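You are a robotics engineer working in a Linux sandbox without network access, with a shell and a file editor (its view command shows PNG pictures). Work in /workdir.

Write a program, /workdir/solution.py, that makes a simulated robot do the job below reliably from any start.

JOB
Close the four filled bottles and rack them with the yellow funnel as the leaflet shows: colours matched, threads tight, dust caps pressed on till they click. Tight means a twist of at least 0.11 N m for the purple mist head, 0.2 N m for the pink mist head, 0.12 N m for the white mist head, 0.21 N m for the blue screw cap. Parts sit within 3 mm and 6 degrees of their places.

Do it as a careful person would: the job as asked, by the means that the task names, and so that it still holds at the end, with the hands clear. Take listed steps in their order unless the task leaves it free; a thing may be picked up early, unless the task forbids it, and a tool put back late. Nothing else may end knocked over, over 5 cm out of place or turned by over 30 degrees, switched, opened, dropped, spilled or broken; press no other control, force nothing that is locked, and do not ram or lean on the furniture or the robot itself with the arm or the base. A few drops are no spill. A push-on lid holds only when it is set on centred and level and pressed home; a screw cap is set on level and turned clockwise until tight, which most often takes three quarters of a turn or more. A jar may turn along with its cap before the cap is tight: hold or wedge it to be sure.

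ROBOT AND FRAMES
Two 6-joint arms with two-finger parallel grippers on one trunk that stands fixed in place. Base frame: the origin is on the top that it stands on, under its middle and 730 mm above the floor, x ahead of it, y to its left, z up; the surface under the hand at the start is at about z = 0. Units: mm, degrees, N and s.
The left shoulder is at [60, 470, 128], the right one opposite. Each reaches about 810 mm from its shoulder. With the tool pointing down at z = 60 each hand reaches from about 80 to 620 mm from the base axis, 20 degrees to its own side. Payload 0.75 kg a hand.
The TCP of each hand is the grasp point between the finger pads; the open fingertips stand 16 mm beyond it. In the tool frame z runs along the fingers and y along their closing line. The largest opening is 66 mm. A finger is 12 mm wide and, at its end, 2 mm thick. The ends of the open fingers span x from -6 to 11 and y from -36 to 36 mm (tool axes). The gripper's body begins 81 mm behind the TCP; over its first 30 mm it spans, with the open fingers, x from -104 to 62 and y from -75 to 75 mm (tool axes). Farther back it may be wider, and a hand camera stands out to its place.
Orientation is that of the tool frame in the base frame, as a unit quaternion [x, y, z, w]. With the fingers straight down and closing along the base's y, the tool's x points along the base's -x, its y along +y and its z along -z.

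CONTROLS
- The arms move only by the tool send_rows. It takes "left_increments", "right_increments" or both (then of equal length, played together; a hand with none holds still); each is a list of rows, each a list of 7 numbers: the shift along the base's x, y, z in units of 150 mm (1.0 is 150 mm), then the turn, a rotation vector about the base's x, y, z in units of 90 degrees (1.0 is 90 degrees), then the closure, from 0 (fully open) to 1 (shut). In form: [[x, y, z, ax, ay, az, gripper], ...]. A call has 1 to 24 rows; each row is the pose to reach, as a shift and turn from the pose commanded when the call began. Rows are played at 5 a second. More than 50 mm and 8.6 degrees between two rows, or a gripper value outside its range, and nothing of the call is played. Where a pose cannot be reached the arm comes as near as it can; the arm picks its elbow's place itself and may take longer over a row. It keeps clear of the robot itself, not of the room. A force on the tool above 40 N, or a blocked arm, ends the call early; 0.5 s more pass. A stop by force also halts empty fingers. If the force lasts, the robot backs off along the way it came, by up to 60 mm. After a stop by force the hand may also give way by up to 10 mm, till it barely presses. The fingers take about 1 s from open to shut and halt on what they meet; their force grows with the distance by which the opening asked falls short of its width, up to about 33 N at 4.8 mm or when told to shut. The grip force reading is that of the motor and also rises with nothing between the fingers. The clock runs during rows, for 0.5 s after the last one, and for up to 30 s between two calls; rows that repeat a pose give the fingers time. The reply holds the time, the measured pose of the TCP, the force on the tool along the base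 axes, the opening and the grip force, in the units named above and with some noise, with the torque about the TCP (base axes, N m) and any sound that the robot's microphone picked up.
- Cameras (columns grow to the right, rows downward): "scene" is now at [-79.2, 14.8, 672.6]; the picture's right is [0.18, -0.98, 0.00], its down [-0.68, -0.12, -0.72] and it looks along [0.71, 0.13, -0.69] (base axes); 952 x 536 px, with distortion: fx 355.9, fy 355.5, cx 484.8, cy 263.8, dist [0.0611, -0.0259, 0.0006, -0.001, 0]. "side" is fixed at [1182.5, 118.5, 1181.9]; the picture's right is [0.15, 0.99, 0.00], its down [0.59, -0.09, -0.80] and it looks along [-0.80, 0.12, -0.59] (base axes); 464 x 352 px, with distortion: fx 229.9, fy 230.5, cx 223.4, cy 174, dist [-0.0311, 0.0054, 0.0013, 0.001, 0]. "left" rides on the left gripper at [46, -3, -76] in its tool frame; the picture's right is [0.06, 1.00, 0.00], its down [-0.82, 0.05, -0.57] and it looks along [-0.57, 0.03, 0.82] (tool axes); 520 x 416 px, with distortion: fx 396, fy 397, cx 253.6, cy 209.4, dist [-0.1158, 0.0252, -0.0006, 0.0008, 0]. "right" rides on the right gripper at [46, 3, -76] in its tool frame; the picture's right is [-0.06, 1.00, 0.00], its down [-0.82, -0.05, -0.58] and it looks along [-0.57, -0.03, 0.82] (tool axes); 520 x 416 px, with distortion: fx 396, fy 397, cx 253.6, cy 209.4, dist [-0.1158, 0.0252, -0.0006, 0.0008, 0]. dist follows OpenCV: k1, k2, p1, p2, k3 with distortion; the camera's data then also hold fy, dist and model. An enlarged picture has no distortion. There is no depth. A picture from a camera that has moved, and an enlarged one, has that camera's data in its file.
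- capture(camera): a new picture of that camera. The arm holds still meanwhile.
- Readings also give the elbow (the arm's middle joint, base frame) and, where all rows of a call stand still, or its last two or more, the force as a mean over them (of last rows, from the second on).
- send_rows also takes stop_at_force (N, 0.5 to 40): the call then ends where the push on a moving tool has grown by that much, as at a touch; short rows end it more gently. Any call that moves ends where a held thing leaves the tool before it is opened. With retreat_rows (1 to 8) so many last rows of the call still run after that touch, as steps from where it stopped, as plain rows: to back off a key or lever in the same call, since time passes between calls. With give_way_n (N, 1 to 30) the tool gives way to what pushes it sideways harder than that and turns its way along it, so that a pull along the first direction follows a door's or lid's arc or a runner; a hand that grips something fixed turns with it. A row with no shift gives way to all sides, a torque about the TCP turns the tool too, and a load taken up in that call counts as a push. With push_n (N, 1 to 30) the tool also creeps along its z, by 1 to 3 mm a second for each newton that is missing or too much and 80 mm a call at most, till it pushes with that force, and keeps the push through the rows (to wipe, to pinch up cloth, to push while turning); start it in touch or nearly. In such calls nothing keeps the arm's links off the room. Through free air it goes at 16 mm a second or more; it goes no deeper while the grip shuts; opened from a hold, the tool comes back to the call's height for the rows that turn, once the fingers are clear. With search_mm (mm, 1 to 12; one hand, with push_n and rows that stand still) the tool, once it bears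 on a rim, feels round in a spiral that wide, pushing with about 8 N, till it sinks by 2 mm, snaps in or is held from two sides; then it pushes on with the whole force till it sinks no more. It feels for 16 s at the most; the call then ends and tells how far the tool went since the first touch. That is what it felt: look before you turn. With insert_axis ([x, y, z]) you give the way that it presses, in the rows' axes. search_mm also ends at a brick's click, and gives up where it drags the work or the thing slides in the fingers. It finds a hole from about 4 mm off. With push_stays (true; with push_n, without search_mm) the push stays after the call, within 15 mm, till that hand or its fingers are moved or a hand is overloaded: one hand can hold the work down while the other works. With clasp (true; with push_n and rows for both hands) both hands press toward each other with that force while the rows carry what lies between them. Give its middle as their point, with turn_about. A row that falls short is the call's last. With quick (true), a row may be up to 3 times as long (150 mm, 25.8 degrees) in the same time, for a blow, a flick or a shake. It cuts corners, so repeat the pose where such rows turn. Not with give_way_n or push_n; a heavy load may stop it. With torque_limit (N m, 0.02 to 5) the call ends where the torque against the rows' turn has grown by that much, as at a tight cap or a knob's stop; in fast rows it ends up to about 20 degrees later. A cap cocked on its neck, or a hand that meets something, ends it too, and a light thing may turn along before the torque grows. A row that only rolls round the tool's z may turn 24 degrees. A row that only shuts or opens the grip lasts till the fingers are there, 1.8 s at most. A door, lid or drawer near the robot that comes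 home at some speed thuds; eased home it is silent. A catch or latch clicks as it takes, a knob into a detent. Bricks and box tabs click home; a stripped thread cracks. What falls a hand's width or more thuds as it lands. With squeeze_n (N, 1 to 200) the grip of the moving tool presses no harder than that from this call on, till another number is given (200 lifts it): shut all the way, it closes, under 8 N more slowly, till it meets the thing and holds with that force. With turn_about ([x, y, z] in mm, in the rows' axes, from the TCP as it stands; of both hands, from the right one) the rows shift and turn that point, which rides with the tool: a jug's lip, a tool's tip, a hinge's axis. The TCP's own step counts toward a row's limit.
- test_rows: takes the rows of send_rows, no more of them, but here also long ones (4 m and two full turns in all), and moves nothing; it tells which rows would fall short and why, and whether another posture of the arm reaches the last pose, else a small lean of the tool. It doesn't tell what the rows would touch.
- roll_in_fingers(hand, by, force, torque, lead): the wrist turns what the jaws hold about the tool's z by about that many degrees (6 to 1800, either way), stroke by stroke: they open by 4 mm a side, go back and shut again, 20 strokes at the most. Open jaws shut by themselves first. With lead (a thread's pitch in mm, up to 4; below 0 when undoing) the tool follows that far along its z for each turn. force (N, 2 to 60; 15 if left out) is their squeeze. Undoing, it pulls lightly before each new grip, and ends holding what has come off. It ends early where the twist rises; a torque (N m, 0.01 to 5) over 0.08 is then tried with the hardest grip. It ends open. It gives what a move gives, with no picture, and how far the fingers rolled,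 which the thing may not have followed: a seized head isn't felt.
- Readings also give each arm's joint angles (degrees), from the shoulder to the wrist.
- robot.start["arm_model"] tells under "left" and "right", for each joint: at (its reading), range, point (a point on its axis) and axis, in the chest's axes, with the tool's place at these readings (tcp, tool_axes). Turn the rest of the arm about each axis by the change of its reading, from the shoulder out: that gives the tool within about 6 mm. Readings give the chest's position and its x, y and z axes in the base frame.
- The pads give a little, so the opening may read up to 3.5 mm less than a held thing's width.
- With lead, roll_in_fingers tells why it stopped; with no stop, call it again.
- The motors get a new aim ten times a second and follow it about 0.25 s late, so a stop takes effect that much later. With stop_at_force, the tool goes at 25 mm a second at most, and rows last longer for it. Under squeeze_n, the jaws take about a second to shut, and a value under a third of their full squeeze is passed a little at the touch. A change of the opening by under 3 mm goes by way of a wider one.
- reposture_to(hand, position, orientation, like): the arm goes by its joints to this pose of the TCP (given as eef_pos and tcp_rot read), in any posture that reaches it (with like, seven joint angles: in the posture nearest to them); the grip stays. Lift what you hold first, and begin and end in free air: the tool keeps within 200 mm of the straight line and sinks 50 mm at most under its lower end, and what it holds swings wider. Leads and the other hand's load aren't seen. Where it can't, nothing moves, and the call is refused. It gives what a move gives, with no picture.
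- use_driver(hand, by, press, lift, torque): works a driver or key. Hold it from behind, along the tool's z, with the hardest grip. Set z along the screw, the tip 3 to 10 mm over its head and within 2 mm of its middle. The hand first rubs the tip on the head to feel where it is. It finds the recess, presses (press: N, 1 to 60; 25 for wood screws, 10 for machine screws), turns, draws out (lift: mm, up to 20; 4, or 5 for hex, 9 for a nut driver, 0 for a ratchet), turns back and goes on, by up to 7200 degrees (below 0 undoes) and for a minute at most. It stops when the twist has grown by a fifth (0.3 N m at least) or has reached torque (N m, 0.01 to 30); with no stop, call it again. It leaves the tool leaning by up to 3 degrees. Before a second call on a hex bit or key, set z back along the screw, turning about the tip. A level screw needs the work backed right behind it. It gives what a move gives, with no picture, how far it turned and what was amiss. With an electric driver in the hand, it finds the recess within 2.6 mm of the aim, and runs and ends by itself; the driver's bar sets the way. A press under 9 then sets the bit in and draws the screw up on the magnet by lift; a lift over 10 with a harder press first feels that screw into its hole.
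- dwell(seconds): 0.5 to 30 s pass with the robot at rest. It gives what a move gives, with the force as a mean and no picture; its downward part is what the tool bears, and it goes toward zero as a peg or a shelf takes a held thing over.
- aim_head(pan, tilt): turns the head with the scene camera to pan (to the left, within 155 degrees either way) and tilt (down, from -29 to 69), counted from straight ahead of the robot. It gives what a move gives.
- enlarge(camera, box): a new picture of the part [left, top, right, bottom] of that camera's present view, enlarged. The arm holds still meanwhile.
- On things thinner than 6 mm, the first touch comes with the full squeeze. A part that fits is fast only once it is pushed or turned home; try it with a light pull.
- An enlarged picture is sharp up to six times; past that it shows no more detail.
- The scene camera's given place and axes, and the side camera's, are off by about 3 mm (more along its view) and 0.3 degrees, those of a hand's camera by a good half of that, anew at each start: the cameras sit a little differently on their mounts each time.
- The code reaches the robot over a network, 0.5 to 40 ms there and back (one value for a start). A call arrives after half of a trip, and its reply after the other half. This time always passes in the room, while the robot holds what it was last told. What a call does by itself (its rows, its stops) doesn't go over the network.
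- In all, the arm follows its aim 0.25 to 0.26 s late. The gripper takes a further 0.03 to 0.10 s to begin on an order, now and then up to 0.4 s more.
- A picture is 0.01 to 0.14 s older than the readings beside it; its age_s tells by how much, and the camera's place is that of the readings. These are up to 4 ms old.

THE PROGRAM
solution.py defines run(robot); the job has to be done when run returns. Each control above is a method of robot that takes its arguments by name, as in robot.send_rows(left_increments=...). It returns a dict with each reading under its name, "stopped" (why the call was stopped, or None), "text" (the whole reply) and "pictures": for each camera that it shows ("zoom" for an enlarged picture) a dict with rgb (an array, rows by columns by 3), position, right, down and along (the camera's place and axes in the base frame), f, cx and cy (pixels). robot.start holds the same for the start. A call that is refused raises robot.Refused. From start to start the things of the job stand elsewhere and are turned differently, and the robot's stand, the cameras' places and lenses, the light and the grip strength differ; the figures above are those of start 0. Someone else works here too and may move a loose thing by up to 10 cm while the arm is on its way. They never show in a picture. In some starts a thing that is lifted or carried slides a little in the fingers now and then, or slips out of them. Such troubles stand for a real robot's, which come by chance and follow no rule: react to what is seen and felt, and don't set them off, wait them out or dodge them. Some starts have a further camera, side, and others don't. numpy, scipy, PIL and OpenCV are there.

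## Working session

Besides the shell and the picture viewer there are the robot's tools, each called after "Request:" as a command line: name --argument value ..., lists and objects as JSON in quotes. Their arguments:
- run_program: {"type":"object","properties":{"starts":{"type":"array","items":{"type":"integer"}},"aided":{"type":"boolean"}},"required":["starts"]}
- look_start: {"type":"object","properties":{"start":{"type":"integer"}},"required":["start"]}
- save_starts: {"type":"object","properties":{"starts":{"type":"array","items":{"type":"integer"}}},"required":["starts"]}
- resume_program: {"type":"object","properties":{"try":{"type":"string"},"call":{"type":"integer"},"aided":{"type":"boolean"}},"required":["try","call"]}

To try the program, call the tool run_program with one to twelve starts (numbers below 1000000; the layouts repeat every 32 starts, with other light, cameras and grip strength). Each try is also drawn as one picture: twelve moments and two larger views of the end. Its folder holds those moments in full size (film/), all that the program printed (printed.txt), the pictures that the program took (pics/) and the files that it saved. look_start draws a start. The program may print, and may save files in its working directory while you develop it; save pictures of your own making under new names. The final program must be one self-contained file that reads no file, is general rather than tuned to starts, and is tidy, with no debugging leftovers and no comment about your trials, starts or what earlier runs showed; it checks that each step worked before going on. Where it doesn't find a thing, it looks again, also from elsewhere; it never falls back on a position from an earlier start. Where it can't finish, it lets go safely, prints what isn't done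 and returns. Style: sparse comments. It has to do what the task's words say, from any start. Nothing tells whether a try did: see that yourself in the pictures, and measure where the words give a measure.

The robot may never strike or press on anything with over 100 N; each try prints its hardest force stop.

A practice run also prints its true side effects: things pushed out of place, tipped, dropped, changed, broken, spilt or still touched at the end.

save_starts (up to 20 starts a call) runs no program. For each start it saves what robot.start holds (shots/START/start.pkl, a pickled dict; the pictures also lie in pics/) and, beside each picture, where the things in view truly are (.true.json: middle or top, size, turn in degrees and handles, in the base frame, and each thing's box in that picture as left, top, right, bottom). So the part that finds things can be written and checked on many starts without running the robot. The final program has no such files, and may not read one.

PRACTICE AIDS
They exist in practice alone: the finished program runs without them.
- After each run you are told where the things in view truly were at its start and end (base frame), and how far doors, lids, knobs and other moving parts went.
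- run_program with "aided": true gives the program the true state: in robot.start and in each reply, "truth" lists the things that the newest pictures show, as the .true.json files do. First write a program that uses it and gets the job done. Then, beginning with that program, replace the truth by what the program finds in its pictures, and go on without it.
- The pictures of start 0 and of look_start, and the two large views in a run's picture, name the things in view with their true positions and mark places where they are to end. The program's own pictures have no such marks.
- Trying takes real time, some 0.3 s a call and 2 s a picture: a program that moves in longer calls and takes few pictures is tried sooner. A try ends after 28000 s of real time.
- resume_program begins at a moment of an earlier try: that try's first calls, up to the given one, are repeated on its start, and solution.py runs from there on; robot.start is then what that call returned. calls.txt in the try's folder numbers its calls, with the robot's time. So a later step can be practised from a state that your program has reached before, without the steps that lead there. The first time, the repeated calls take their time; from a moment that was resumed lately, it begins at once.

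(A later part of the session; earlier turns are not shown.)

```bash
cd /workdir; cat src/40_look.py src/45_find.py
```

```text
# ---------------------------------------------------------------- looking

BALL = unit(list(itertools.product((-1, -0.5, 0.5, 1), repeat=3)))


def block_fingers(view, arm):
    p, R = arm.pose()
    corners = vec((8, -1.5, 18), (-8, -1.5, 18), (8, 5, 18), (14, -1.5, -25), (-16, -1.5, -25), (14, 22, -25),
                  (16, -1.5, -55), (-25, -1.5, -55), (16, 30, -55)) + (0, arm.gap / 2, 0)
    along = np.linspace(0, 1, 6)[:, None, None, None]
    for side in -1, 1:
        view.block(p + ((corners[:, None] * along + corners * (1 - along)) * (1, side, 1)) @ R.T)


def block_arm(view, arm):
    centres, radii = arm_balls(arm, arm.q, arm.gap)
    fingers = centres[radii == 0]
    groups = [fingers[side::2, None] + BALL * 3 for side in (0, 1)]
    groups += [centres[k] + BALL * (radii[k] * 1.15 + 5) for k in np.flatnonzero(radii)]
    for points in groups:
        if ((points - view.p) @ view.R[:, 2]).min() > 20:
            view.block(points)


class Looker(Mover):
    def hidden(self, X, eye, skip=()):
        """Which points lie behind something known."""
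        hidden = np.zeros(X.shape[:-1], bool)
        for fixture in self.fixtures + [self.leaflet]:
            hidden |= fixture.hides(X, eye, -1.5)
        for part in self.placed():
            if part not in skip:
                hidden |= part.hides(X, eye, 1.5)
        return hidden

    def balance(self, view, camera):
        """Gives the view its tones: brightness, redness and blueness, measured against the mat."""
        X = vec(*[self.board.point(x, y, 8) for x in range(-65, 66, 10) for y in range(-210, 211, 15)])
        u = view.pixel(X)
        u = u[view.sees(u) & ~self.hidden(X, view.p)]
        tones = np.log(view.soft + 6) @ np.array([[1 / 3, 1, 0], [1 / 3, -1, -1], [1 / 3, 0, 1]], "f4")
        if len(u) > 150 or camera not in self.casts:
            self.casts[camera] = np.nanmedian(sample(tones, u), 0)
        view.tones = tones - self.casts[camera]

    def look(self, arm):
        """A picture by a hand's camera, placed by the landmarks that it shows."""
        picture = self.call("capture", camera=arm.name)["pictures"][arm.name]
        arm.note_mount(picture)
        view = View(picture)
        view.p, view.R = expected = arm.camera(arm.q)
        block_fingers(view, arm)
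        block_arm(view, self.other(arm))
        edges = np.concatenate([f.edges for f in self.fixtures])
        edges = edges[~self.hidden(edges[:, 0], view.p)]
        doubt = arm.camera_doubt() * 2 + np.diag([1.0] * 3 + [rad(0.25) ** 2] * 3)
        unsure = np.sqrt(np.diag(doubt)[3:].max()) * view.f[0] > 8
        fits = []
        for R in likely_turns(view, edges) if unsure else [view.R]:
            view.p, view.R = expected[0], R
            fits.append(locate_camera(view, edges, expected, doubt, (12, 9, 6, 4, 3, 2)) + (view.p, view.R))
        information, fitting, seen, share, p, R = max(fits, key=lambda fit: fit[1] * (fit[3] + 0.3))
        view.fit = fitting, seen, share, False  # DEV
        if (fitting > 30 and share > 0.15) if unsure else fitting > max(15, seen / 2):
            view.fit = fitting, seen, share, True  # DEV
            arm.learn(p, R, information)
        view.p, view.R = arm.camera(arm.q)
        self.balance(view, arm.name)
        return view

    def zoom(self, arm, view, centre, width):
        """An enlarged picture of about this width (mm) round a point of a view that was just taken."""
        half = np.clip(view.scale(centre) * width / 2, view.size[0] / 12, view.size[0] / 2 - 1)
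        half = half * view.size / view.size[0]
        middle = np.clip(view.pixel(centre), half, view.size - half)
        box = [int(v) for v in np.r_[middle - half, middle + half]]
        camera = arm.name if arm else "scene"
        zoomed = View(self.call("enlarge", camera=camera, box=box)["pictures"]["zoom"])
        zoomed.p, zoomed.R = view.p, view.R
        for other in self.arms:
            (block_fingers if other is arm else block_arm)(zoomed, other)
        self.balance(zoomed, camera)
        return zoomed

    def vantage(self, arm, target, distance, way=UP):
        """Brings a hand's camera to where it sees the target from about this direction."""
        ways = unit(unit(way) + self.random.normal(0, 0.25, (16, 1, 3)) * np.linspace(0, 1.5, 16)[:, None, None])
        R = frame(ways) @ about(2, rad(np.arange(0, 360, 15))) @ DOWN @ frame(unit(arm.mount_R @ (0, -0.2, 1))).T
        eyes = target + ways * distance
        q, room = arm.joints_for(eyes - R @ arm.mount_p, R)
        cost = norm((q - arm.q) * LEVERS) + 20 * angle_between(ways, way) + 4 * angle_between(R[..., 2], -UP)
        hidden = vec(*[any(f.hides(target + UP * 9, eye) for f in self.fixtures) for eye in eyes[:, 0]])
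        usable = room > rad(3)
        q, cost = q[usable], (cost + 2000 * hidden[:, None])[usable]
        clear = self.hand_room(arm, q, 66, self.obstacles(arm)) > 25
        if not clear.any():
            raise Trouble("the %s hand cannot look there" % arm.name)
        self.travel(arm, q[clear][cost[clear].argmin()])

    def overview(self, centre, width):
        return self.zoom(None, self.scene, centre, width)

    def scene_view(self):
        view = View(self.call("capture", camera="scene")["pictures"]["scene"])
        if self.scene:
            view.p, view.R = self.scene.p, self.scene.R
        return view

    def find_fixtures(self):
        """Finds the rack, the stand and the leaflet from the head, which then stays as it is."""
        for pan, tilt in (-15, 55), (-28, 50), (0, 48):
            self.call("aim_head", pan=pan, tilt=tilt)
            self.call("dwell", seconds=0.5)
            self.scene = None
            scene = self.scene = self.scene_view()
            shares = [self.find_fixture(scene, fixture, range(100, 600, 8)) for fixture in self.fixtures]
            view = self.overview((self.rack.p + self.board.p) / 2 + (20, 0, 20), 800)
            fit_fixtures(view, self.fixtures, (10, 6, 3, 2, 2), 1)
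            scene.p, scene.R = view.p, view.R
            scene.grey = cv2.morphologyEx(scene.grey, cv2.MORPH_CLOSE, np.ones((5, 5)))
            if min(*shares, self.find_fixture(scene, self.leaflet, range(300, 700, 8))) > 0.3:
                return
            self.casts.clear()
        raise Trouble("the rack, the stand or the leaflet is not in view")

    def find_fixture(self, view, fixture, xs):
        fits = []
        for pose in search_fixture(view, fixture, xs, range(-450, 450, 8)):
            fixture.place(pose)
            fits.append((fit_fixtures(view, [fixture], (7, 7, 5, 3, 2), 0.01)[0], fixture.pose))
        share, pose = max(fits, key=lambda fit: fit[0])
        fixture.place(pose)
        return share
# ---------------------------------------------------------------- finding the parts

Fit = collections.namedtuple("Fit", "part paint edges seen")
GRID = vec(*itertools.product(range(100, 620, 4), range(-620, 460, 4), [0]))
# Where a part's foot goes, how far above that it is free, the part that it sits on, and its axis there.
Seat = collections.namedtuple("Seat", "p rise host axis", defaults=(0, None, UP))
HANGING = {HEAD: 22, FUNNEL: 68}
SINK = {HEAD: 4.5, SCREW_CAP: 4.5, DUST_CAP: 6}
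NECK = 7.5
SURE, LIKELY = 0.45, 0.2


def edge_places(view, part, u, du, paint, reach):
    """Where (mm outward) the picture has an edge near each point of a contour, and how clear it is."""
    pixels = np.median(norm(du))
    reach = max(reach, 1.5 / pixels)
    count = min(int(reach * pixels / 0.6), 20) + 3
    steps = np.arange(-count, count + 1) * reach / (count - 3)
    U = u[:, None] + du[:, None] * steps[:, None]
    aside = du[:, None, ::-1] * (1, -1) * max(0.7, 1.5 / pixels)
    rgb = sample(view.soft, np.array([U - aside, U, U + aside])).mean(0)
    level = np.nan_to_num(rgb, nan=255).mean((1, 2))[:, None] + 20
    slope = norm(rgb[:, 3:-1] - rgb[:, 1:-3]) / level
    alike = sample(view.paint(part.colour), U, 0)[np.arange(len(u)), :, paint]
    favour = 0.3 + np.maximum(alike[:, :-4] - alike[:, 4:], 0)
    offset, height = peak(slope, steps[2:-2], reach * 0.8, 0.4, favour)
    return offset, ramp(height, 0.03, 0.1) * view.sees(u + du * offset[:, None])


def quality(fit):
    return fit.edges * (1 + fit.paint)


def looseness(shift, turn_by, R=np.eye(3)):
    """Information about a pose that is known to these millimetres and degrees along the axes R."""
    R = np.kron(np.eye(2), R)
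    return R @ np.diag(np.r_[shift, rad(turn_by)] ** -2.0) @ R.T


def backed(X, eye, part, things):
    """Which points lie in line with a known thing of the part's colour."""
    far = X + (X - eye) * np.clip((X[..., 2:] - 9) / (eye[2] - X[..., 2:]), 0, 1)
    over = np.zeros(X.shape[:-1], bool)
    for thing in things:
        loose = isinstance(thing, Part)
        plain = loose and thing.shape in PLAIN_SHAPES
        if loose and thing.colour == part.colour or part.colour == "white" and not plain:
            over |= thing.hides(far, eye, 0.5)
    return over


def roundness(cap, view, end):
    """How much better the outline of a lying cap fits a rounded than a sharp rim at one end."""
    radius, height, size = cap.shape.radius, cap.shape.height * (end > 0), view.scale(cap.p)
    slopes = np.gradient(cv2.GaussianBlur(view.soft, (0, 0), 0.7), axis=(0, 1))
    edges = np.sqrt(norm(np.concatenate(slopes, -1))).astype("f4")
    around = about(2, np.linspace(0, 2 * np.pi, 120))[:, :, 0] @ frame(cap.axis).T
    side = unit(np.cross(cap.axis, view.p - cap.p)) * (radius - 0.5)
    total = 0
    for rounding, sign in (1.5, 1), (0, -1):
        rings = [(rounding * (1 - np.cos(a)), rounding * (1 - np.sin(a))) for a in rad(range(0, 91, 15))] + [(0, 9)]
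        u = view.pixel(np.concatenate([around * (radius - r) + cap.at(height - end * z) for r, z in rings]))
        hull = cv2.convexHull((u * 16).astype("i4"))
        drawn = cv2.polylines(np.zeros(edges.shape, "u1"), [hull], True, 255, 1, cv2.LINE_AA, 4)
        drawn = cv2.GaussianBlur(drawn.astype("f4"), (0, 0), 0.8)
        for corner in view.pixel(cap.at(height - end * 0.5) + np.array([side, -side])).clip(0, view.size - 1):
            patches = [cv2.getRectSubPix(image, (int(size * width),) * 2, tuple(corner))
                       for image, width in ((edges, 4.8), (drawn, 3))]
            total += sign * cv2.matchTemplate(*patches, cv2.TM_CCOEFF_NORMED).max()
    return total


def hollowness(cap, view, end):
    """How plainly an inner rim shows at one end of a cap."""
    around = about(2, np.linspace(0, 2 * np.pi, 40))[:, :, 0] @ frame(cap.axis).T * cap.shape.radius
    rings = cap.at(cap.shape.height * (end > 0)) + around * np.linspace(0.55, 0.92, 7)[:, None, None]
    tones = sample(view.tones, view.pixel(rings), 0)
    return np.median(norm(tones[2:] - tones[:-2]).max(0))


class Finder(Looker):
    def seat(self, part):
        """Where the leaflet has the part; None if what it goes on is not ready."""
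        if part.shape in SINK:
            name, height, rise = {DUST_CAP: (part.colour + " mist head", 92, 13),
                                  SCREW_CAP: ("refill bottle", -NECK, NECK),
                                  HEAD: (part.colour + "-banded bottle", -72 - NECK, 72 + NECK)}[part.shape]
            host = self.parts[name]
            return Seat(host.at(height % host.shape.height), rise, host) if host in self.done else None
        floor = 10 if part.shape is FUNNEL else 8
        return Seat(self.rack.point(4, RACK_HOLES[part.colour][0], floor), 32 - floor)

    def home(self, part):
        """Where the part's foot is when it has been made fast."""
        return self.seat(part).p - UP * SINK.get(part.shape, 0)

    def align(self):
        """The parts that are done are where the rack has them."""
        for part in self.wanted:
            if part in self.done:
                part.p, part.axis = self.home(part), UP

    def stand_holes(self, part):
        height = HANGING.get(part.shape)
        return [Seat(self.board.point(40, y, height), 94 - height) for y in STAND_HOLES if height]

    def berths(self, part):
        """The seats in which a part is sunk in something else."""
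        seat = self.seat(part) if part.name in dict(WANTED) else None
        sinks = {0, SINK.get(part.shape, 0)} if seat else ()
        return self.stand_holes(part) + [seat._replace(p=seat.p - UP * sink, rise=seat.rise + sink) for sink in sinks]

    def berth(self, part):
        near = [seat for seat in self.berths(part) if norm(seat.p - part.p) < 8 and part.axis[2] > 0.97]
        return min(near, key=lambda seat: norm(seat.p - part.p), default=None)

    def neighbours(self, part):
        return self.fixtures + [self.leaflet] + [other for other in self.placed() if other.name != part.name]

    def sights(self, part, views, spread=0.0):
        """The views that show some of a part, each with the known things in line with it."""
        centre, size = part.at(part.shape.height / 2), part.shape.height / 2 + part.shape.radius + spread
        probes = np.vstack([part.middle() + BALL[::3] * part.shape.radius, part.at(part.shape.height)])
        return [(view, [thing for thing in self.neighbours(part) if thing.hides(2 * centre - view.p, view.p, size)])
                for view in views if view.sees(view.pixel(probes)).any()]

    def outline_in(self, sight, part, p, axis, which=slice(None)):
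        view, things = sight
        X, across, weight, paint = part.shape.contour(p, axis, view.p, which)
        u = view.pixel(X)
        weight = weight * view.sees(u)
        live = weight > 0
        for thing in things:
            weight[live] *= ~thing.hides(X[live], view.p, 1.0 if isinstance(thing, Part) else -1.0)
        return X, across, u, view.pixel(X + across) - u, weight, paint

    def paint_score(self, part, p, axis, sights, reach, most=200):
        """How well the part's colours end at its contour, for many poses at once; and how much of it is seen."""
        which = np.flatnonzero(part.shape.marks[:, 7])
        which = which[::-(-len(which) // most)]
        paints = np.unique(part.shape.marks[which, 7])
        got = seen = np.zeros(p.shape[:-1] + paints.shape)
        for view, things in sights:
            X, _, u, du, weight, paint = self.outline_in((view, things), part, p, axis, which)
            both = np.array([u - du * (reach + 1.7 * (paint == LIQUID)[..., None]), u + du * reach])
            alike = sample(view.paint(part.colour), both, 0)
            inside, outside = np.take_along_axis(alike, paint[None, ..., None], -1)[..., 0]
            if part.colour == "white":
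                outside = outside * ramp(np.abs(np.subtract(*sample(view.tones, both, 0)[..., 0])), 0.4, 0.1)
            contrast = np.where(backed(X, view.p, part, things) & (paint == OWN), inside * 0.3, inside - outside * 0.8)
            weight = weight[..., None] * (paint[..., None] == paints) / len(which) * 2
            got, seen = got + (weight * contrast[..., None]).sum(-2), seen + weight.sum(-2)
< truncated lines 286-290 >
...e edges in the pictures; the prior is about its point at height 'pivot'."""
        centre, axis, moved = part.at(pivot), part.axis, np.zeros(6)
        share = 0.0
        for reach in reaches:
            rows = []
            for sight in sights:
                X, across, u, du, weight, paint = self.outline_in(sight, part, centre - axis * pivot, axis)
                k = weight > 0.25
                if k.sum() > 5:
                    offset, clear = edge_places(sight[0], part, u[k], du[k], paint[k], reach)
                    noise = np.hypot(0.35, 0.7 / norm(du[k]))
                    rows.append(np.c_[offset, noise, weight[k], clear, across[k], np.cross(X[k] - centre, across[k])])
            if not rows:
                break
            rows = np.concatenate(rows)
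            offset, noise, weight, clear = rows[:, :4].T
            step, _, miss = robust_step(rows[:, 4:], offset, np.maximum(reach / 2, noise), prior, -moved,
                                        noise * 2 / np.sqrt(weight * clear + 1e-9))
            centre, axis, moved = centre + step[:3], turn(step[3:]) @ axis, moved + step
            share = np.sum(weight * clear * (np.abs(miss) < noise)) / weight.sum()
        part = part.moved(centre - axis * pivot, axis)
        paint, seen = self.paint_score(part, part.p, part.axis, sights, 1.8)
        return Fit(part, float(paint), share, float(seen))

    def floor(self, shape, X):
        on_mat = (np.abs(self.board.own(X)[..., :2]) < (75, 220)).all(-1)
        on_rack = (np.abs(self.rack.own(X)[..., :2]) < (36, 161)).all(-1) & (shape in PLAIN_SHAPES)
        return 8.0 * on_mat + 32.0 * on_rack

    def resting(self, shape, middle, axis):
        """The feet of parts that rest with their middles over these points."""
        p = middle - axis * shape.middle
        skin = p[..., None, :] + shape.skin @ flip(frame(axis))
        return p - UP * (skin[..., 2] - self.floor(shape, skin)).min(-1)[..., None]

    def refit(self, part, sights, reaches=(3, 2, 1.2, 0.8)):
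        """Refines the pose of a part that stands, lies or leans."""
        tilt = angle_between(part.axis, UP)
        prior = (looseness((6, 6, 0.5), (0.15, 0.15, 1)) if tilt < 3 or tilt > 177 else
                 looseness((6, 6, 1), (2, 2, 20)) if abs(tilt - 90) < 3 else looseness((6, 6, 2), (10, 10, 20)))
        return self.refine(part, sights, prior, part.shape.middle, reaches)

    def relocate(self, part, view):
        """The best fit for a part within some millimetres of where it is thought to be."""
        sights = self.sights(part, [view], 10)
        shifts = [vec(x, y, 0) for x in range(-8, 9, 4) for y in range(-8, 9, 4) if x * x + y * y < 90]
        fits = [self.refit(part.moved(part.p + shift, part.axis), sights) for shift in shifts]
        return max(fits, key=lambda fit: quality(fit) - 0.01 * norm(fit.part.middle() - part.middle()))

    def raised(self, part, views):
        """How far above its final place a cap on its neck, or a bottle in its hole, is seen."""
        home, host = self.home(part), self.seat(part).host
        if host:
            starts = [(home + shift, UP) for shift in itertools.product((-2, 2), (-2, 2), (0, 4.5))]
            prior, pivot = looseness((4, 4, 4), (1, 1, 1)), part.shape.middle
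        else:
            starts = [(home + UP * z, unit(vec(x, y, 25))) for x in (-1, 0, 1) for y in (-1, 0, 1) for z in (0, 7, 14)]
            prior, pivot = looseness((0.7, 0.7, 1), (2, 2, 1)), 15
        sights = [(view, [thing for thing in things if thing is not host])
                  for view, things in self.sights(part, views, 10)]
        fits = [self.refine(part.moved(*start), sights, prior, pivot, (2.5, 1.5, 1, 0.7)) for start in starts]
        return max(fits, key=quality).part.p[2] - home[2]

    def pose_near(self, part, spot, views):
        """The best pose in which a part may rest near a spot."""
        shape, fits = part.shape, []
        sights = self.sights(part.moved(spot - UP * shape.middle, UP), views, 15)
        for tilt in shape.tilts:
            free = 0 < tilt < 180
            count = 150 if free else 50
            poses = np.c_[self.random.normal(spot[:2], 1 + shape.radius / 4, (count, 2)),
                          np.full(count, rad(tilt)), self.random.uniform(-np.pi, np.pi, count)]
            for reach, least in (4, 0.12), (3, 0.2), (2, 0.25), (1.5, 0.25):
                axis = (about(2, poses[:, 3]) @ about(1, poses[:, 2]))[..., 2]
                p = self.resting(shape, poses[:, :3] * (1, 1, 0), axis)
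                score = self.paint_score(part, p, axis, sights, reach, 50)[0]
                best = np.argsort(-score)[:6]
                if score[best[0]] < least:
                    break
                jitter = vec(0.6, 0.6, 0.02 * (free and tilt != 90), 0.06) * reach
                poses = np.r_[poses[best], self.random.normal(poses[best], jitter, (count // 12, 6, 4)).reshape(-1, 4)]
            else:
                fits.append(self.refit(part.moved(p[best[0]], axis[best[0]]), sights))
                if tilt == 0 and fits[0].paint > 0.6 and fits[0].edges > 0.75:
                    break
        return max(fits, key=self.merit, default=None)

    def merit(self, fit):
        part = fit.part
        skin = part.p + part.shape.skin @ frame(part.axis).T
        inside = 0 if self.berth(part) else min(thing.distance(skin).min() for thing in self.neighbours(part))
        upright = angle_between(part.axis, UP) < 3
        return fit.paint * fit.edges * ramp(inside, -5, -2.5) * (1 if upright else 0.9)

    def spots(self, part, views, cells, count, paint=OWN):
        """Places where blobs of the part's colour, or of its liquid, line up in the pictures."""
        shape = part.shape
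        height = shape.middle if shape.opaque or paint == LIQUID else np.mean(shape.marks[shape.marks[:, 7] == OWN, 1])
        X = cells + UP * (self.floor(shape, cells) + (height if shape.tilts[0] == 0 else 10))[:, None]
        got, seen = np.zeros(len(X)), np.zeros(len(X))
        for view in views:
            maps = view.paint(part.colour)
            if part.colour == "white":
                maps = maps * ramp(view.tones[..., :1], -0.7, 0.5)
            _, maps, liquid = cv2.split(cv2.resize(maps, None, fx=0.25, fy=0.25, interpolation=cv2.INTER_AREA))
            if paint == LIQUID:
                maps = np.maximum(liquid, maps * cv2.GaussianBlur(liquid, (0, 0), 3) * 2.5)
            u = view.pixel(X)
            k = np.flatnonzero(view.sees(u))
            k = k[~self.hidden(X[k], view.p)]
            k = k[~backed(X[k], view.p, part, self.neighbours(part) if paint == OWN else [])]
            if len(k):
                size = np.median(view.scale(X[k])) * shape.marks[:, 0].max() / 4
                blob = cv2.GaussianBlur(maps, (0, 0), size * 0.5) - cv2.GaussianBlur(maps, (0, 0), size * 1.6)
                got[k] += sample(blob, (u[k] - 1.5) / 4, 0)
                seen[k] += 1
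        score = got / (seen + 0.7)
        score[score < 0.05] = -np.inf
        return X[best_apart(score, X, shape.marks[:, 0].max() + 8, count)]

    def taken(self, part):
        return any(norm(other.middle() - part.middle()) < 8 for other in self.placed())

    def candidates(self, part, views, cells):
        for seat in self.berths(part):
            seated = part.moved(seat.p, UP)
            if norm(cells[:, :2] - seat.p[:2]).min() < 10 and not self.taken(seated):
                yield self.refit(seated, self.sights(seated, views))
        yield None
        for paint in [OWN] if part.shape.opaque else [LIQUID, OWN]:
            for spot in self.spots(part, views, cells, 6, paint):
                yield self.pose_near(part, spot, views)

    def search(self, parts, views, cells=GRID):
        """Gives the parts that show in the pictures their poses, the clearest first."""
        for enough in SURE, LIKELY:
            fits = []
            for part in (part for part in parts if part.p is None):
                best = 0
                for fit in self.candidates(part, views, cells):
                    if fit:
                        fits.append((self.merit(fit), part, fit.part))
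                        best = max(best, fits[-1][0])
                    if best > SURE or best > LIKELY and part.shape is HEAD and not fit:
                        break
            for merit, part, found in sorted(fits, key=lambda fit: -fit[0]):
                if part.p is None and merit > LIKELY * 0.7 and not self.taken(found):
                    fit = self.refit(found, self.sights(found, views), (1.2, 0.8))
                    if self.merit(fit) > (LIKELY if self.berth(found) else enough):
                        part.p, part.axis, part.merit = fit.part.p, fit.part.axis, self.merit(fit)

    def nearer_arm(self, X):
        return min(self.arms, key=lambda arm: norm(arm.shoulder - X) + 40 * (arm is self.left))

    def look_at(self, target, distance, way=UP, arm=None):
        arm = arm or self.nearer_arm(target)
        self.park(self.other(arm))
        self.vantage(arm, target, distance, way)
        return self.look(arm)

    def overviews(self):
        middle = (self.rack.p + self.board.p) / 2
        return [self.overview(middle + (50, y, 40), 800) for y in (-170, 260)]

    def looks_at(self, *arguments):
        """A list with the view, or an empty one where no hand gets there."""
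        try:
            return [self.look_at(*arguments)]
        except Trouble:
            return []

    def round_of_looks(self, spread=0.0):
        for arm, x, y, way in ((self.right, -70, -60, (-0.15, -0.25, 1)), (self.right, -70, -240, (0.25, 0, 1)),
                               (self.right, 90, -110, (0.1, -0.6, 1)), (self.right, 100, -150, (0.05, 0, 1)),
                               (self.right, 100, 70, (0, -0.2, 1)), (self.left, -60, 160, (0, 0.3, 1)),
                               (self.left, 20, 280, (0.2, 0.1, 1)), (self.left, 90, 160, (-0.1, 0.1, 1))):
            aside = self.random.normal(0, spread, 3) * (1, 1, 0)
            yield self.looks_at(self.board.point(x, y, 0), 360, way + aside, arm)

    def survey(self):
        for arm in self.arms:
            self.fold(arm)
        self.find_fixtures()
        views = sum(self.round_of_looks(), self.overviews())
        self.search(self.parts.values(), views)
        for part in self.wanted:
            if part.p is None or part.merit < 0.3 and not self.berth(part):
                self.find(part, views)

    def find(self, part, views=()):
        """Looks for a part, first where it was, then from the head, then from everywhere, and last from nearby."""
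        views, last, part.ends_known = list(views), part.p, False

        def looks():
            if last is not None:
                yield self.looks_at(last * (1, 1, 0), 330)
            for spread in 0.3 * bool(last is None), 0.45:
                for arm in self.arms:
                    self.park(arm)
                yield self.overviews()
                yield from self.round_of_looks(spread)

        for new in looks():
            views += new
            part.p = None
            self.search([part], views)
            if part.p is not None and part.merit < SURE:
                views += self.looks_at(part.middle(), 240, unit(self.nearer_arm(part.p).shoulder - part.p) * 0.3 + UP)
                part.p = None
                self.search([part], views)
            if part.p is not None:
                return
        raise Trouble("the %s was not found" % part.name)

    def follow_rack(self, view):
        rack, before = self.rack, self.rack.pose
        racked = [(part, rack.own(part.p)) for part in self.placed() if self.seated(part)]

        def fit():
            X = rack.edges[:, 0]
            shown = np.mean(view.sees(view.pixel(X)) & ~self.hidden(X, view.p))
            return fit_fixtures(view, [rack], (5, 3, 2, 2), 0.01, lambda X: self.hidden(X, view.p))[0], shown

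        share, shown = fit()
        if shown > 0.35 and share < 0.3 * shown:
            self.find_fixture(self.scene_view(), rack, np.arange(-112, 113, 8) + before[0])
            share, shown = fit()
        if share < max(0.2, 0.4 * shown) or norm((rack.pose - before) * (1, 1, 150)) < 0.5:
            rack.place(before)
        for part, own in racked:
            part.p = rack.point(*own)

    def seated(self, part):
        """Whether the part is on the seat that the leaflet gives it."""
        berth = self.berth(part)
        return bool(berth) and abs(self.rack.own(berth.p)[0]) < 20 and all(part is not arm.held for arm in self.arms)

    def glance(self):
        """Checks from the head whether the rack or a loose part has moved."""
        view = self.overview((self.rack.p + self.board.p) / 2 + (20, 0, 30), 800)
        self.follow_rack(view)
        for part in self.placed():
            if self.berth(part) or any(part is arm.held for arm in self.arms):
                continue
            fit = self.refit(part, self.sights(part, [view]), (2, 1))
            if fit.seen > 0.7 and fit.paint < 0.15:
                old = part.p, part.axis
                part.p = None
                self.search([part], [view], GRID[norm(GRID - old[0] * (1, 1, 0)) < 140])
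                if part.p is None:
                    part.p, part.axis = old
                else:
                    part.ends_known = False

    def confirm(self, part, view):
        """Checks in a view that a part is where it is thought to be, and corrects that."""
        fit = self.relocate(part, view)
        if quality(fit) < 0.55:
            raise Lost("the %s is not where it should be" % part.name)
        part.p, part.axis = fit.part.p, fit.part.axis

    def tell_ends(self, cap):
        """Looks at a cap from nearby, and turns its axis round if that points to the open end.
        A dust cap is see-through, so its ends only differ from the side."""
        by_outline = cap.shape is DUST_CAP
        ways = {end: unit(cap.axis * end + UP * 1.1) for end in (1, -1)}
        handy = UP + 0.2 * unit(self.nearer_arm(cap.p).shoulder - cap.p)
        end = max(ways, key=lambda end: cap.axis @ handy * end - self.hidden(cap.middle() + cap.axis * end * 8,
                                                                              cap.middle() + ways[end] * 240, [cap]))
        view = self.look_at(cap.middle(), 240, unit(UP - cap.axis * cap.axis[2]) if by_outline else ways[end])
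        self.confirm(cap, view)
        view = self.zoom(self.nearer_arm(cap.middle()), view, cap.middle(), 52)
        seen = self.refit(cap, self.sights(cap, [view]), (1.5, 1, 0.6, 0.4)).part
        self.dbg = (roundness(seen, view, 1), roundness(seen, view, -1), hollowness(seen, view, end), end)  # DEV
        if (roundness(seen, view, 1) < roundness(seen, view, -1) if by_outline else
                (hollowness(seen, view, end) > 0.3) == (end > 0)):
            cap.p, cap.axis = cap.at(cap.shape.height), -cap.axis
        cap.ends_known = True
```

```bash
cd /workdir; cat src/50_hands.py
```

```text
# ---------------------------------------------------------------- picking and placing

BACK, LIFT = 45, 32
# The fingertips reach down to 'low' on the part and 'depth' past its axis; they come 'slack' wider than it is.
# A lying cap can also be taken askew, so that it turns between the fingers, or by its ends.
# With a small lift, the part is drawn out from under something.
Hold = collections.namedtuple("Hold", "low width depth squeeze slack cost skew lift", defaults=(0, LIFT))
Plan = collections.namedtuple("Plan", "cost arm hold tilt yaw")
HOLDS = {SLIM: [Hold(32, 32, 12, 28, 15, 0), Hold(50, 32, 12, 28, 13, 12), Hold(80, 18, 7, 28, 15, 30)],
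         STOUT: [Hold(32, 38, 12, 28, 15, 0), Hold(51, 38, 12, 28, 13, 12), Hold(82, 18, 7, 28, 15, 30)],
         REFILL: [Hold(66, 54, 12, 28, 12, 0), Hold(88, 54, 12, 28, 12, 12), Hold(127.5, 22, 7, 28, 15, 30)],
         FUNNEL: [Hold(48, 51.5, 8, 18, 14, 0), Hold(48, 51.5, 5, 18, 11, 30, lift=5)],
         HEAD: [Hold(74.5, 21, 7, 20, 15, 0), Hold(74, 21, 3.5, 20, 12, 6)],
         DUST_CAP: [Hold(7, 19, 7, 24, 15, 0), Hold(6, 19, 4, 24, 13, 6), Hold(3, 19, 4, 24, 8, 20),
                    Hold(5, 19, 4, 24, 14, 40, 25), Hold(5, 19, 4, 24, 14, 40, -25), Hold(5, 22, 4, 24, 10, 30, 90),
                    Hold(6, 19, 4, 24, 11, 50, lift=5)],
         SCREW_CAP: [Hold(3.5, 26, 6, 30, 15, 0), Hold(1.5, 26, 3.5, 30, 13, 6), Hold(1.5, 26, 4, 24, 8, 20),
                     Hold(1.5, 26, 4, 24, 12, 40, 20), Hold(1.5, 26, 4, 24, 12, 40, -20),
                     Hold(1.5, 15, 4, 24, 12, 30, 90), Hold(1.5, 26, 4, 24, 11, 50, lift=5)]}
# Below this opening the fingers have the funnel by its cone, where it can sit askew.
PINCHED = 47.5
YAWS = rad(np.arange(-180, 180, 10))
TILTS = rad(np.arange(-140, 141, 10))


def grasp_pose(p, axis, hold, tilt, yaw):
    R = frame(axis) @ about(2, yaw) @ about(1, tilt) @ DOWN @ about(2, rad(hold.skew))
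    height = hold.low + hold.depth * np.maximum(np.cos(tilt), 0) + 6 * np.abs(np.sin(tilt))
    return p + axis * np.asarray(height)[..., None] - R[..., 2] * (16 - hold.depth), R


def opening(hold):
    return hold.width + hold.slack


def back_off(part, hold):
    """How far the hand draws back to be clear of a part."""
    return max(BACK, part.shape.height - hold.low + 6)


class Handler(Finder):
    def pose_costs(self, arm, part, at, R, hold, rise, host, margin):
        """The cost of having the open hand round a part in each of these poses, and of coming and leaving."""
        cost, joints, gap = np.full(len(at), np.inf), np.zeros((len(at), 6)), opening(hold)
        ok = np.flatnonzero(R[:, 2, 2] < 0.05)
        if len(ok):
            back = R[ok, :, 2] * back_off(part, hold)
            places = at[ok] + np.array([0 * back, -back / 2, -back, 0 * back + UP * rise / 2, 0 * back + UP * rise])
            q, room = arm.joints_for(places, np.broadcast_to(R[ok], places.shape + (3,)))
            room = np.where(np.abs(q - q[0]).max(-1) < rad(60), room, -1).min(0)
            joints[ok] = q[0]
            X, radii = arm_balls(arm, q[0], gap)
            good = (room > rad(2) * margin) & (X[..., 2].min(-1) > margin)
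            good &= clearance(X, radii, [part] + [host] * (host is not None), table=False) > 2 * margin - 1
            ok, q, room = ok[good], q[:, good], room[good]
        if len(ok):
            obstacles = self.obstacles(arm, [self.parts[part.name], host])
            X, radii = arm_balls(arm, q, gap)
            free = np.min([clearance(X[..., :TIP_POINTS, :], 0, obstacles, table=False) + 3, arm_room(X),
                           clearance(X[..., TIP_POINTS:, :], radii[TIP_POINTS:], obstacles)], (0, 1))
            cost[ok] = np.where(free > 3.5 * margin, 120 / np.maximum(free, 1) + 60 / np.degrees(room), np.inf)
        return cost, joints

    def grasp_costs(self, arm, part, hold, rise, host, tilts):
        tilt, yaw = np.meshgrid(tilts, YAWS, indexing="ij")
        at, R = grasp_pose(part.p, part.axis, hold, tilt.ravel(), yaw.ravel())
        cost, q = self.pose_costs(arm, part, at, R, hold, rise, host, self.parts[part.name].margin)
        return cost.reshape(tilt.shape), q.reshape(tilt.shape + (6,))

    def lift_for(self, part, hold):
        berth = self.berth(part)
        return max(berth.rise + 10, LIFT) if berth else hold.lift

    def picks(self, part):
        """For each hand and hold, the tilts at which it can take the part, their costs and the joints."""
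        for arm, hold in itertools.product(self.arms, HOLDS[part.shape]):
            if hold.skew and abs(part.axis[2]) > 0.2:
                continue
            tilts = TILTS[np.abs(np.abs(TILTS) - np.pi / 2) < rad(1 if hold.skew == 90 else 25 if hold.skew else 180)]
            cost, q = self.grasp_costs(arm, part, hold, self.lift_for(part, hold), None, tilts)
            k = np.isfinite(cost).any(1)
            if k.any():
                yield arm, hold, tilts[k], cost[k], q[k]

    def plan(self, part, seat, picks=None):
        """The best way for one hand to take a part to a seat, or None."""
        plans = []
        for arm, hold, tilts, pick, pick_q in self.picks(part) if picks is None else picks:
            seated, gripped = part.moved(seat.p, seat.axis), hold._replace(skew=90 * (hold.skew == 90))
            place, place_q = self.grasp_costs(arm, seated, gripped, seat.rise + 14, seat.host, tilts)
            slant = np.abs(np.abs(tilts) - np.arccos(seat.axis[2]))
            cost = (pick[:, :, None] + place[:, None] + norm(pick_q[:, :, None] - place_q[:, None]) * 1.5
                    + (slant * 15 + (tilts > 0.2) * 6)[:, None, None] + hold.cost + 20 * part.failed.count(hold))
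            t, a, _ = np.unravel_index(cost.argmin(), cost.shape)
            plans.append(Plan(cost.min(), arm, hold, tilts[t], YAWS[a]))
        return min((plan for plan in plans if np.isfinite(plan.cost)), key=lambda plan: plan.cost, default=None)

    def pick(self, part, plan):
        arm, hold = plan.arm, plan.hold
        planned, R = grasp_pose(part.p, part.axis, hold, plan.tilt, plan.yaw)
        back = R[:, 2] * back_off(part, hold)
        self.park(self.other(arm))
        arm.hold, arm.closure = hold, 1 - opening(hold) / 66
        self.travel(arm, arm.joints_for(planned - back, R)[0])
        self.glance()
        self.confirm(part, self.look(arm))
        p, R = min((grasp_pose(part.p, part.axis, hold, plan.tilt, yaw) for yaw in rad(np.arange(360))),
                   key=lambda pose: norm(turn_of(pose[1] @ R.T)))
        if norm(p - planned) > 9:
            raise Trouble("the %s has shifted" % part.name)
        near = p - back + R[:, 2] * (17 if part.shape.opaque else 0)
        self.glide(arm, near, R)
        self.settle(arm, near, R, hold.slack / 10, 2)
        self.glide(arm, p - R[:, 2] * 2, R, 60)
        for within in 1.0, 2.5:
            self.settle(arm, p, R, within, 3)
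        if norm(arm.pose()[0] - p) > 4.5:
            part.failed.append(hold)
            raise Trouble("the fingers did not get round the %s" % part.name)
        self.fingers(arm, 0, squeeze_n=hold.squeeze)
        gap = arm.gap
        if not -4.5 < gap - hold.width < 3:
            raise Lost("the fingers did not close on the %s" % part.name)
        (p, R), lift = arm.pose(), self.lift_for(part, hold)
        arm.origin = self.berth(part) or Seat(part.p, axis=part.axis)
        axis = unit(part.axis @ R * ((0, 1, 0) if hold.skew == 90 else (1, 0, 1)))
        arm.held, arm.grip = part, ((part.middle() - p) @ R * (1, 0, 1) - axis * part.shape.middle, axis)
        stuck = arm.origin.host and not self.work_loose(arm, arm.origin.host)
        if not stuck:
            self.glide(arm, p + UP * lift, R, 50)
        if stuck or self.check_grip(arm, self.look(arm)) > 6 or abs(arm.gap - gap) > 2.5:
            self.lower(arm, p, R, np.linspace(arm.pose()[0][2] - p[2], 0, 11)[1:])
            self.let_go(arm)
            part.p, part.axis = arm.origin.p, arm.origin.axis
            self.withdraw(arm, part)
            raise Trouble("the %s %s" % (part.name, "sticks on its neck" if stuck else "slid in the fingers"))
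        if lift < LIFT:
            self.glide(arm, p + UP * lift - back, R, 50)

    def work_loose(self, arm, bottle):
        """Lifts a cap just off its neck and rocks it till the bottle stays behind; tells whether it does."""
        p, R = arm.pose()
        for aside in 0, 12, -12, 15, -15:
            for out in aside, 0:
                self.straight(arm, p + UP * 14 + R[:, 1] * out, R, 60, free=False)
            if self.raised(bottle, [self.look(arm), self.overview(bottle.middle(), 300)]) < 3.5:
                return True
        return False

    def check_grip(self, arm, view):
        """Measures how the part sits in the fingers; gives how far it has slid since the last look."""
        part, (p, R) = arm.held, arm.pose()
        pinch = (p + R[:, 2] * 8 - part.p) @ part.axis
        sights, most = self.sights(part, [view], 30), 10 if part.shape is DUST_CAP else 30
        askew = 24 if part.shape is FUNNEL and arm.gap < PINCHED else 0
        slide, aside, tip, lean = vec(*itertools.product(
            np.arange(-3 - askew, 15 + part.shape.height / 4 - askew, 3), range(-6, 7, 3),
            rad(range(-most, most + 1, 5)), rad(range(-askew, askew + 1, 8)))).T
        axis = turn(R[:, 1] * tip[:, None] + R[:, 0] * lean[:, None]) @ part.axis
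        foot = part.at(pinch) - axis * pinch - UP * slide[:, None] + np.cross(UP, R[:, 1]) * aside[:, None]
        paint = self.paint_score(part, foot, axis, sights, 2, 60)[0]
        prior, reaches = looseness((2.5, 1.5, 2.5), (1 + askew / 5, 5, 1), R), (2.5, 1.5, 1, 0.6)
        fits = [self.refine(part, sights, looseness((1.5, 1.5, 1.5), (0.7, 1.5, 0.7), R), pinch, reaches)]
        fits += [self.refine(part.moved(foot[k], axis[k]), sights, prior, pinch + slide[k] * part.axis[2], reaches)
                 for k in best_apart(paint, np.c_[slide, aside, tip * 30, lean * 30], 5, 12)]
        tipped = angle_between([fit.part.axis for fit in fits], part.axis)
        worth = vec(*map(quality, fits)) * (tipped < most + 5) - 0.03 * tipped * (not part.shape.opaque)
        worth[0] = quality(fits[0]) * 1.3 + 0.1
        fit = fits[worth.argmax()]
        self.dbg = fit, fits  # DEV
        if quality(fit) < 0.55:
            return 0.0
        slid = norm(fit.part.middle() - part.middle())
        arm.grip = (fit.part.p - p) @ R, fit.part.axis @ R
        self.carry_along(arm)
        return slid

    def place_pose(self, arm, seat, R):
        """The tool poses, nearest to the orientations R, that have the held part on a seat."""
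        R = swing(R @ arm.grip[1], seat.axis) @ R
        return seat.p - R @ arm.grip[0], R

    def aim(self, arm, seat_of, R):
        """Looks at the held part and at what it goes on; gives the tool's pose with the part seated."""
        view = self.look(arm)
        self.check_grip(arm, view)
        self.align()
        host = seat_of().host
        if host is not None:
            sights = [(view, things + [arm.held]) for view, things in self.sights(host, [view])]
            fit = self.refine(host, sights, looseness((1.2, 1.2, 0.5), (0.3, 0.3, 1)), host.shape.height, (2, 1.2, 0.8))
            if fit.edges > 0.4:
                host.p, host.axis = fit.part.p, UP
        return self.place_pose(arm, seat_of(), R)

    def lower(self, arm, p, R, heights):
        """Goes down by stages till something bears; gives the height that is left."""
        for height in heights:
            stopped = self.straight(arm, p + UP * height, R, 50)
            if stopped or arm.pose()[0][2] - p[2] > height + 1.5 and arm.force[2] > 5:
                break
        return arm.pose()[0][2] - p[2]

    def put(self, arm, seat_of):
        """Sets the held part on its seat and keeps hold of it."""
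        part, seat = arm.held, seat_of()
        at, R = self.place_pose(arm, seat, arm.pose()[1])
        at, R = self.place_pose(arm, seat, turn(YAWS[:, None] * seat.axis) @ R)
        cost, q = self.pose_costs(arm, part.moved(seat.p, seat.axis), at, R, arm.hold, seat.rise + 14, seat.host,
                                  0.3 * part.margin)
        k = np.argmin(cost + norm(q - arm.q) * 1.5)
        if not np.isfinite(cost[k]):
            raise Trouble("the %s cannot be set down as it is held" % part.name)
        self.travel(arm, arm.joints_for(at[k] + UP * (seat.rise + 14), R[k])[0])
        self.glance()
        p, R = self.aim(arm, seat_of, R[k])
        threaded = seat.host is not None and part.name in TIGHT
        mouth = seat.rise
        if part.shape is HEAD:
            self.hover(arm, p + UP * (mouth + 4), R, 1.5)
            mouth = NECK if seat.host else 0
            self.glide(arm, p + UP * (mouth + 14), R, 60)
            p, R = self.aim(arm, seat_of, R)
        swung = unit(np.cross(UP, R[:, 1])) * (not part.shape.opaque)
        for attempt, farther in enumerate((0, 0, 2.5, -2.5, 0, 4, -4, 0, 0)):
            aside = swung * farther + about(2, attempt * 2.1)[:, 0] * 1.2 * (attempt > 1)
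            if self.hook_on(arm, seat, p + aside, R, attempt) if threaded else self.drop_in(arm, mouth, p + aside, R):
                return
            self.glide(arm, p + UP * (mouth + 14), R, 60)
            p, R = self.aim(arm, seat_of, R)
        raise Misfit("the %s does not go onto its seat" % part.name)

    def drop_in(self, arm, mouth, p, R):
        """Lowers the held part through a mouth at this height over its seat; tells whether it went in."""
        funnel = arm.held.shape is FUNNEL
        probe = 7.5 if funnel else 10
        self.hover(arm, p + UP * (mouth + 3.5), R, (0.6, 0.6, 1.5) if mouth else 1.5)
        if mouth > 12 and self.lower(arm, p, R, [mouth - probe]) > mouth - 0.6 * probe:
            return False
        fingertips = (UP * 16 - arm.grip[0]) @ arm.grip[1]
        deepest = max(mouth + 5 - fingertips, -0.5) if funnel else -0.5
        return (self.lower(arm, p, R, [deepest]) < max(3.5, mouth - 10)
                and (not funnel or self.check_grip(arm, self.look(arm)) < 8))

    def hook_on(self, arm, seat, p, R, attempt):
        """Hooks the low edge of a tipped cap behind its neck, draws it against the neck and sets it level.
        A cap that bears on the neck drags it along, so the draw is by the first joint, which keeps the height.
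        The cap is tipped no farther than a dip tube has room in the bottle."""
        part, stem, way = arm.held, seat.rise - NECK, (-1) ** attempt
        rim = arm.grip[0] + arm.grip[1] * stem
        mouth = p + R @ rim + UP * NECK
        outward = (mouth - arm.shoulder) * (1, 1, 0)
        side = np.cross(UP, unit(outward)) * way
        tip = min(np.arcsin((seat.host.shape.radius - 2.3) / 72), rad(16))
        dip = (part.shape.radius - 1) * np.sin(tip)

        def pose(out, up, tipped=tip):
            Q = turn(np.cross(UP, side) * tipped) @ R
            return mouth + side * out + UP * up - Q @ rim, Q

        q, room = arm.joints_for(*pose(0, 0))
        if room < rad(1) or self.hand_room(arm, q, arm.gap, self.obstacles(arm, [seat.host])) < 1:
            return False
        for up, within in (dip + 2.5, 1.2), (dip * (0.3, 0.6, 0.45, 0.1)[attempt % 4], (1.6, 1.6, dip / 4)):
            self.glide(arm, *pose(4.5, up), 60)
            self.settle(arm, *pose(4.5, up), within, 4, rim)
        draw = ((part.at(stem) - mouth) @ side + 4.5) / norm(outward)
        if (self.follow(arm, joint_line(arm.q, arm.q - np.eye(6)[0] * way * draw, 2), 15)
                or self.straight(arm, *pose(-3.5, -4.5, tip / 2), 20, free=False)):
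            return False
        return (part.at(stem) - mouth)[2] < -0.7 and self.lower(arm, p, R, [0]) < 3

    def hover(self, arm, p, R, within):
        self.glide(arm, p, R, 80)
        self.settle(arm, p, R, within, 5, arm.grip[0])

    def let_go(self, arm):
        """Takes the load off the arm, then opens."""
        if abs(arm.force[2]) > 4:
            self.bear(arm, np.zeros(3))
        arm.held = None
        self.fingers(arm, opening(arm.hold))

    def withdraw(self, arm, part):
        p, R = arm.pose()
        self.glide(arm, p - R[:, 2] * back_off(part, arm.hold), R)
```

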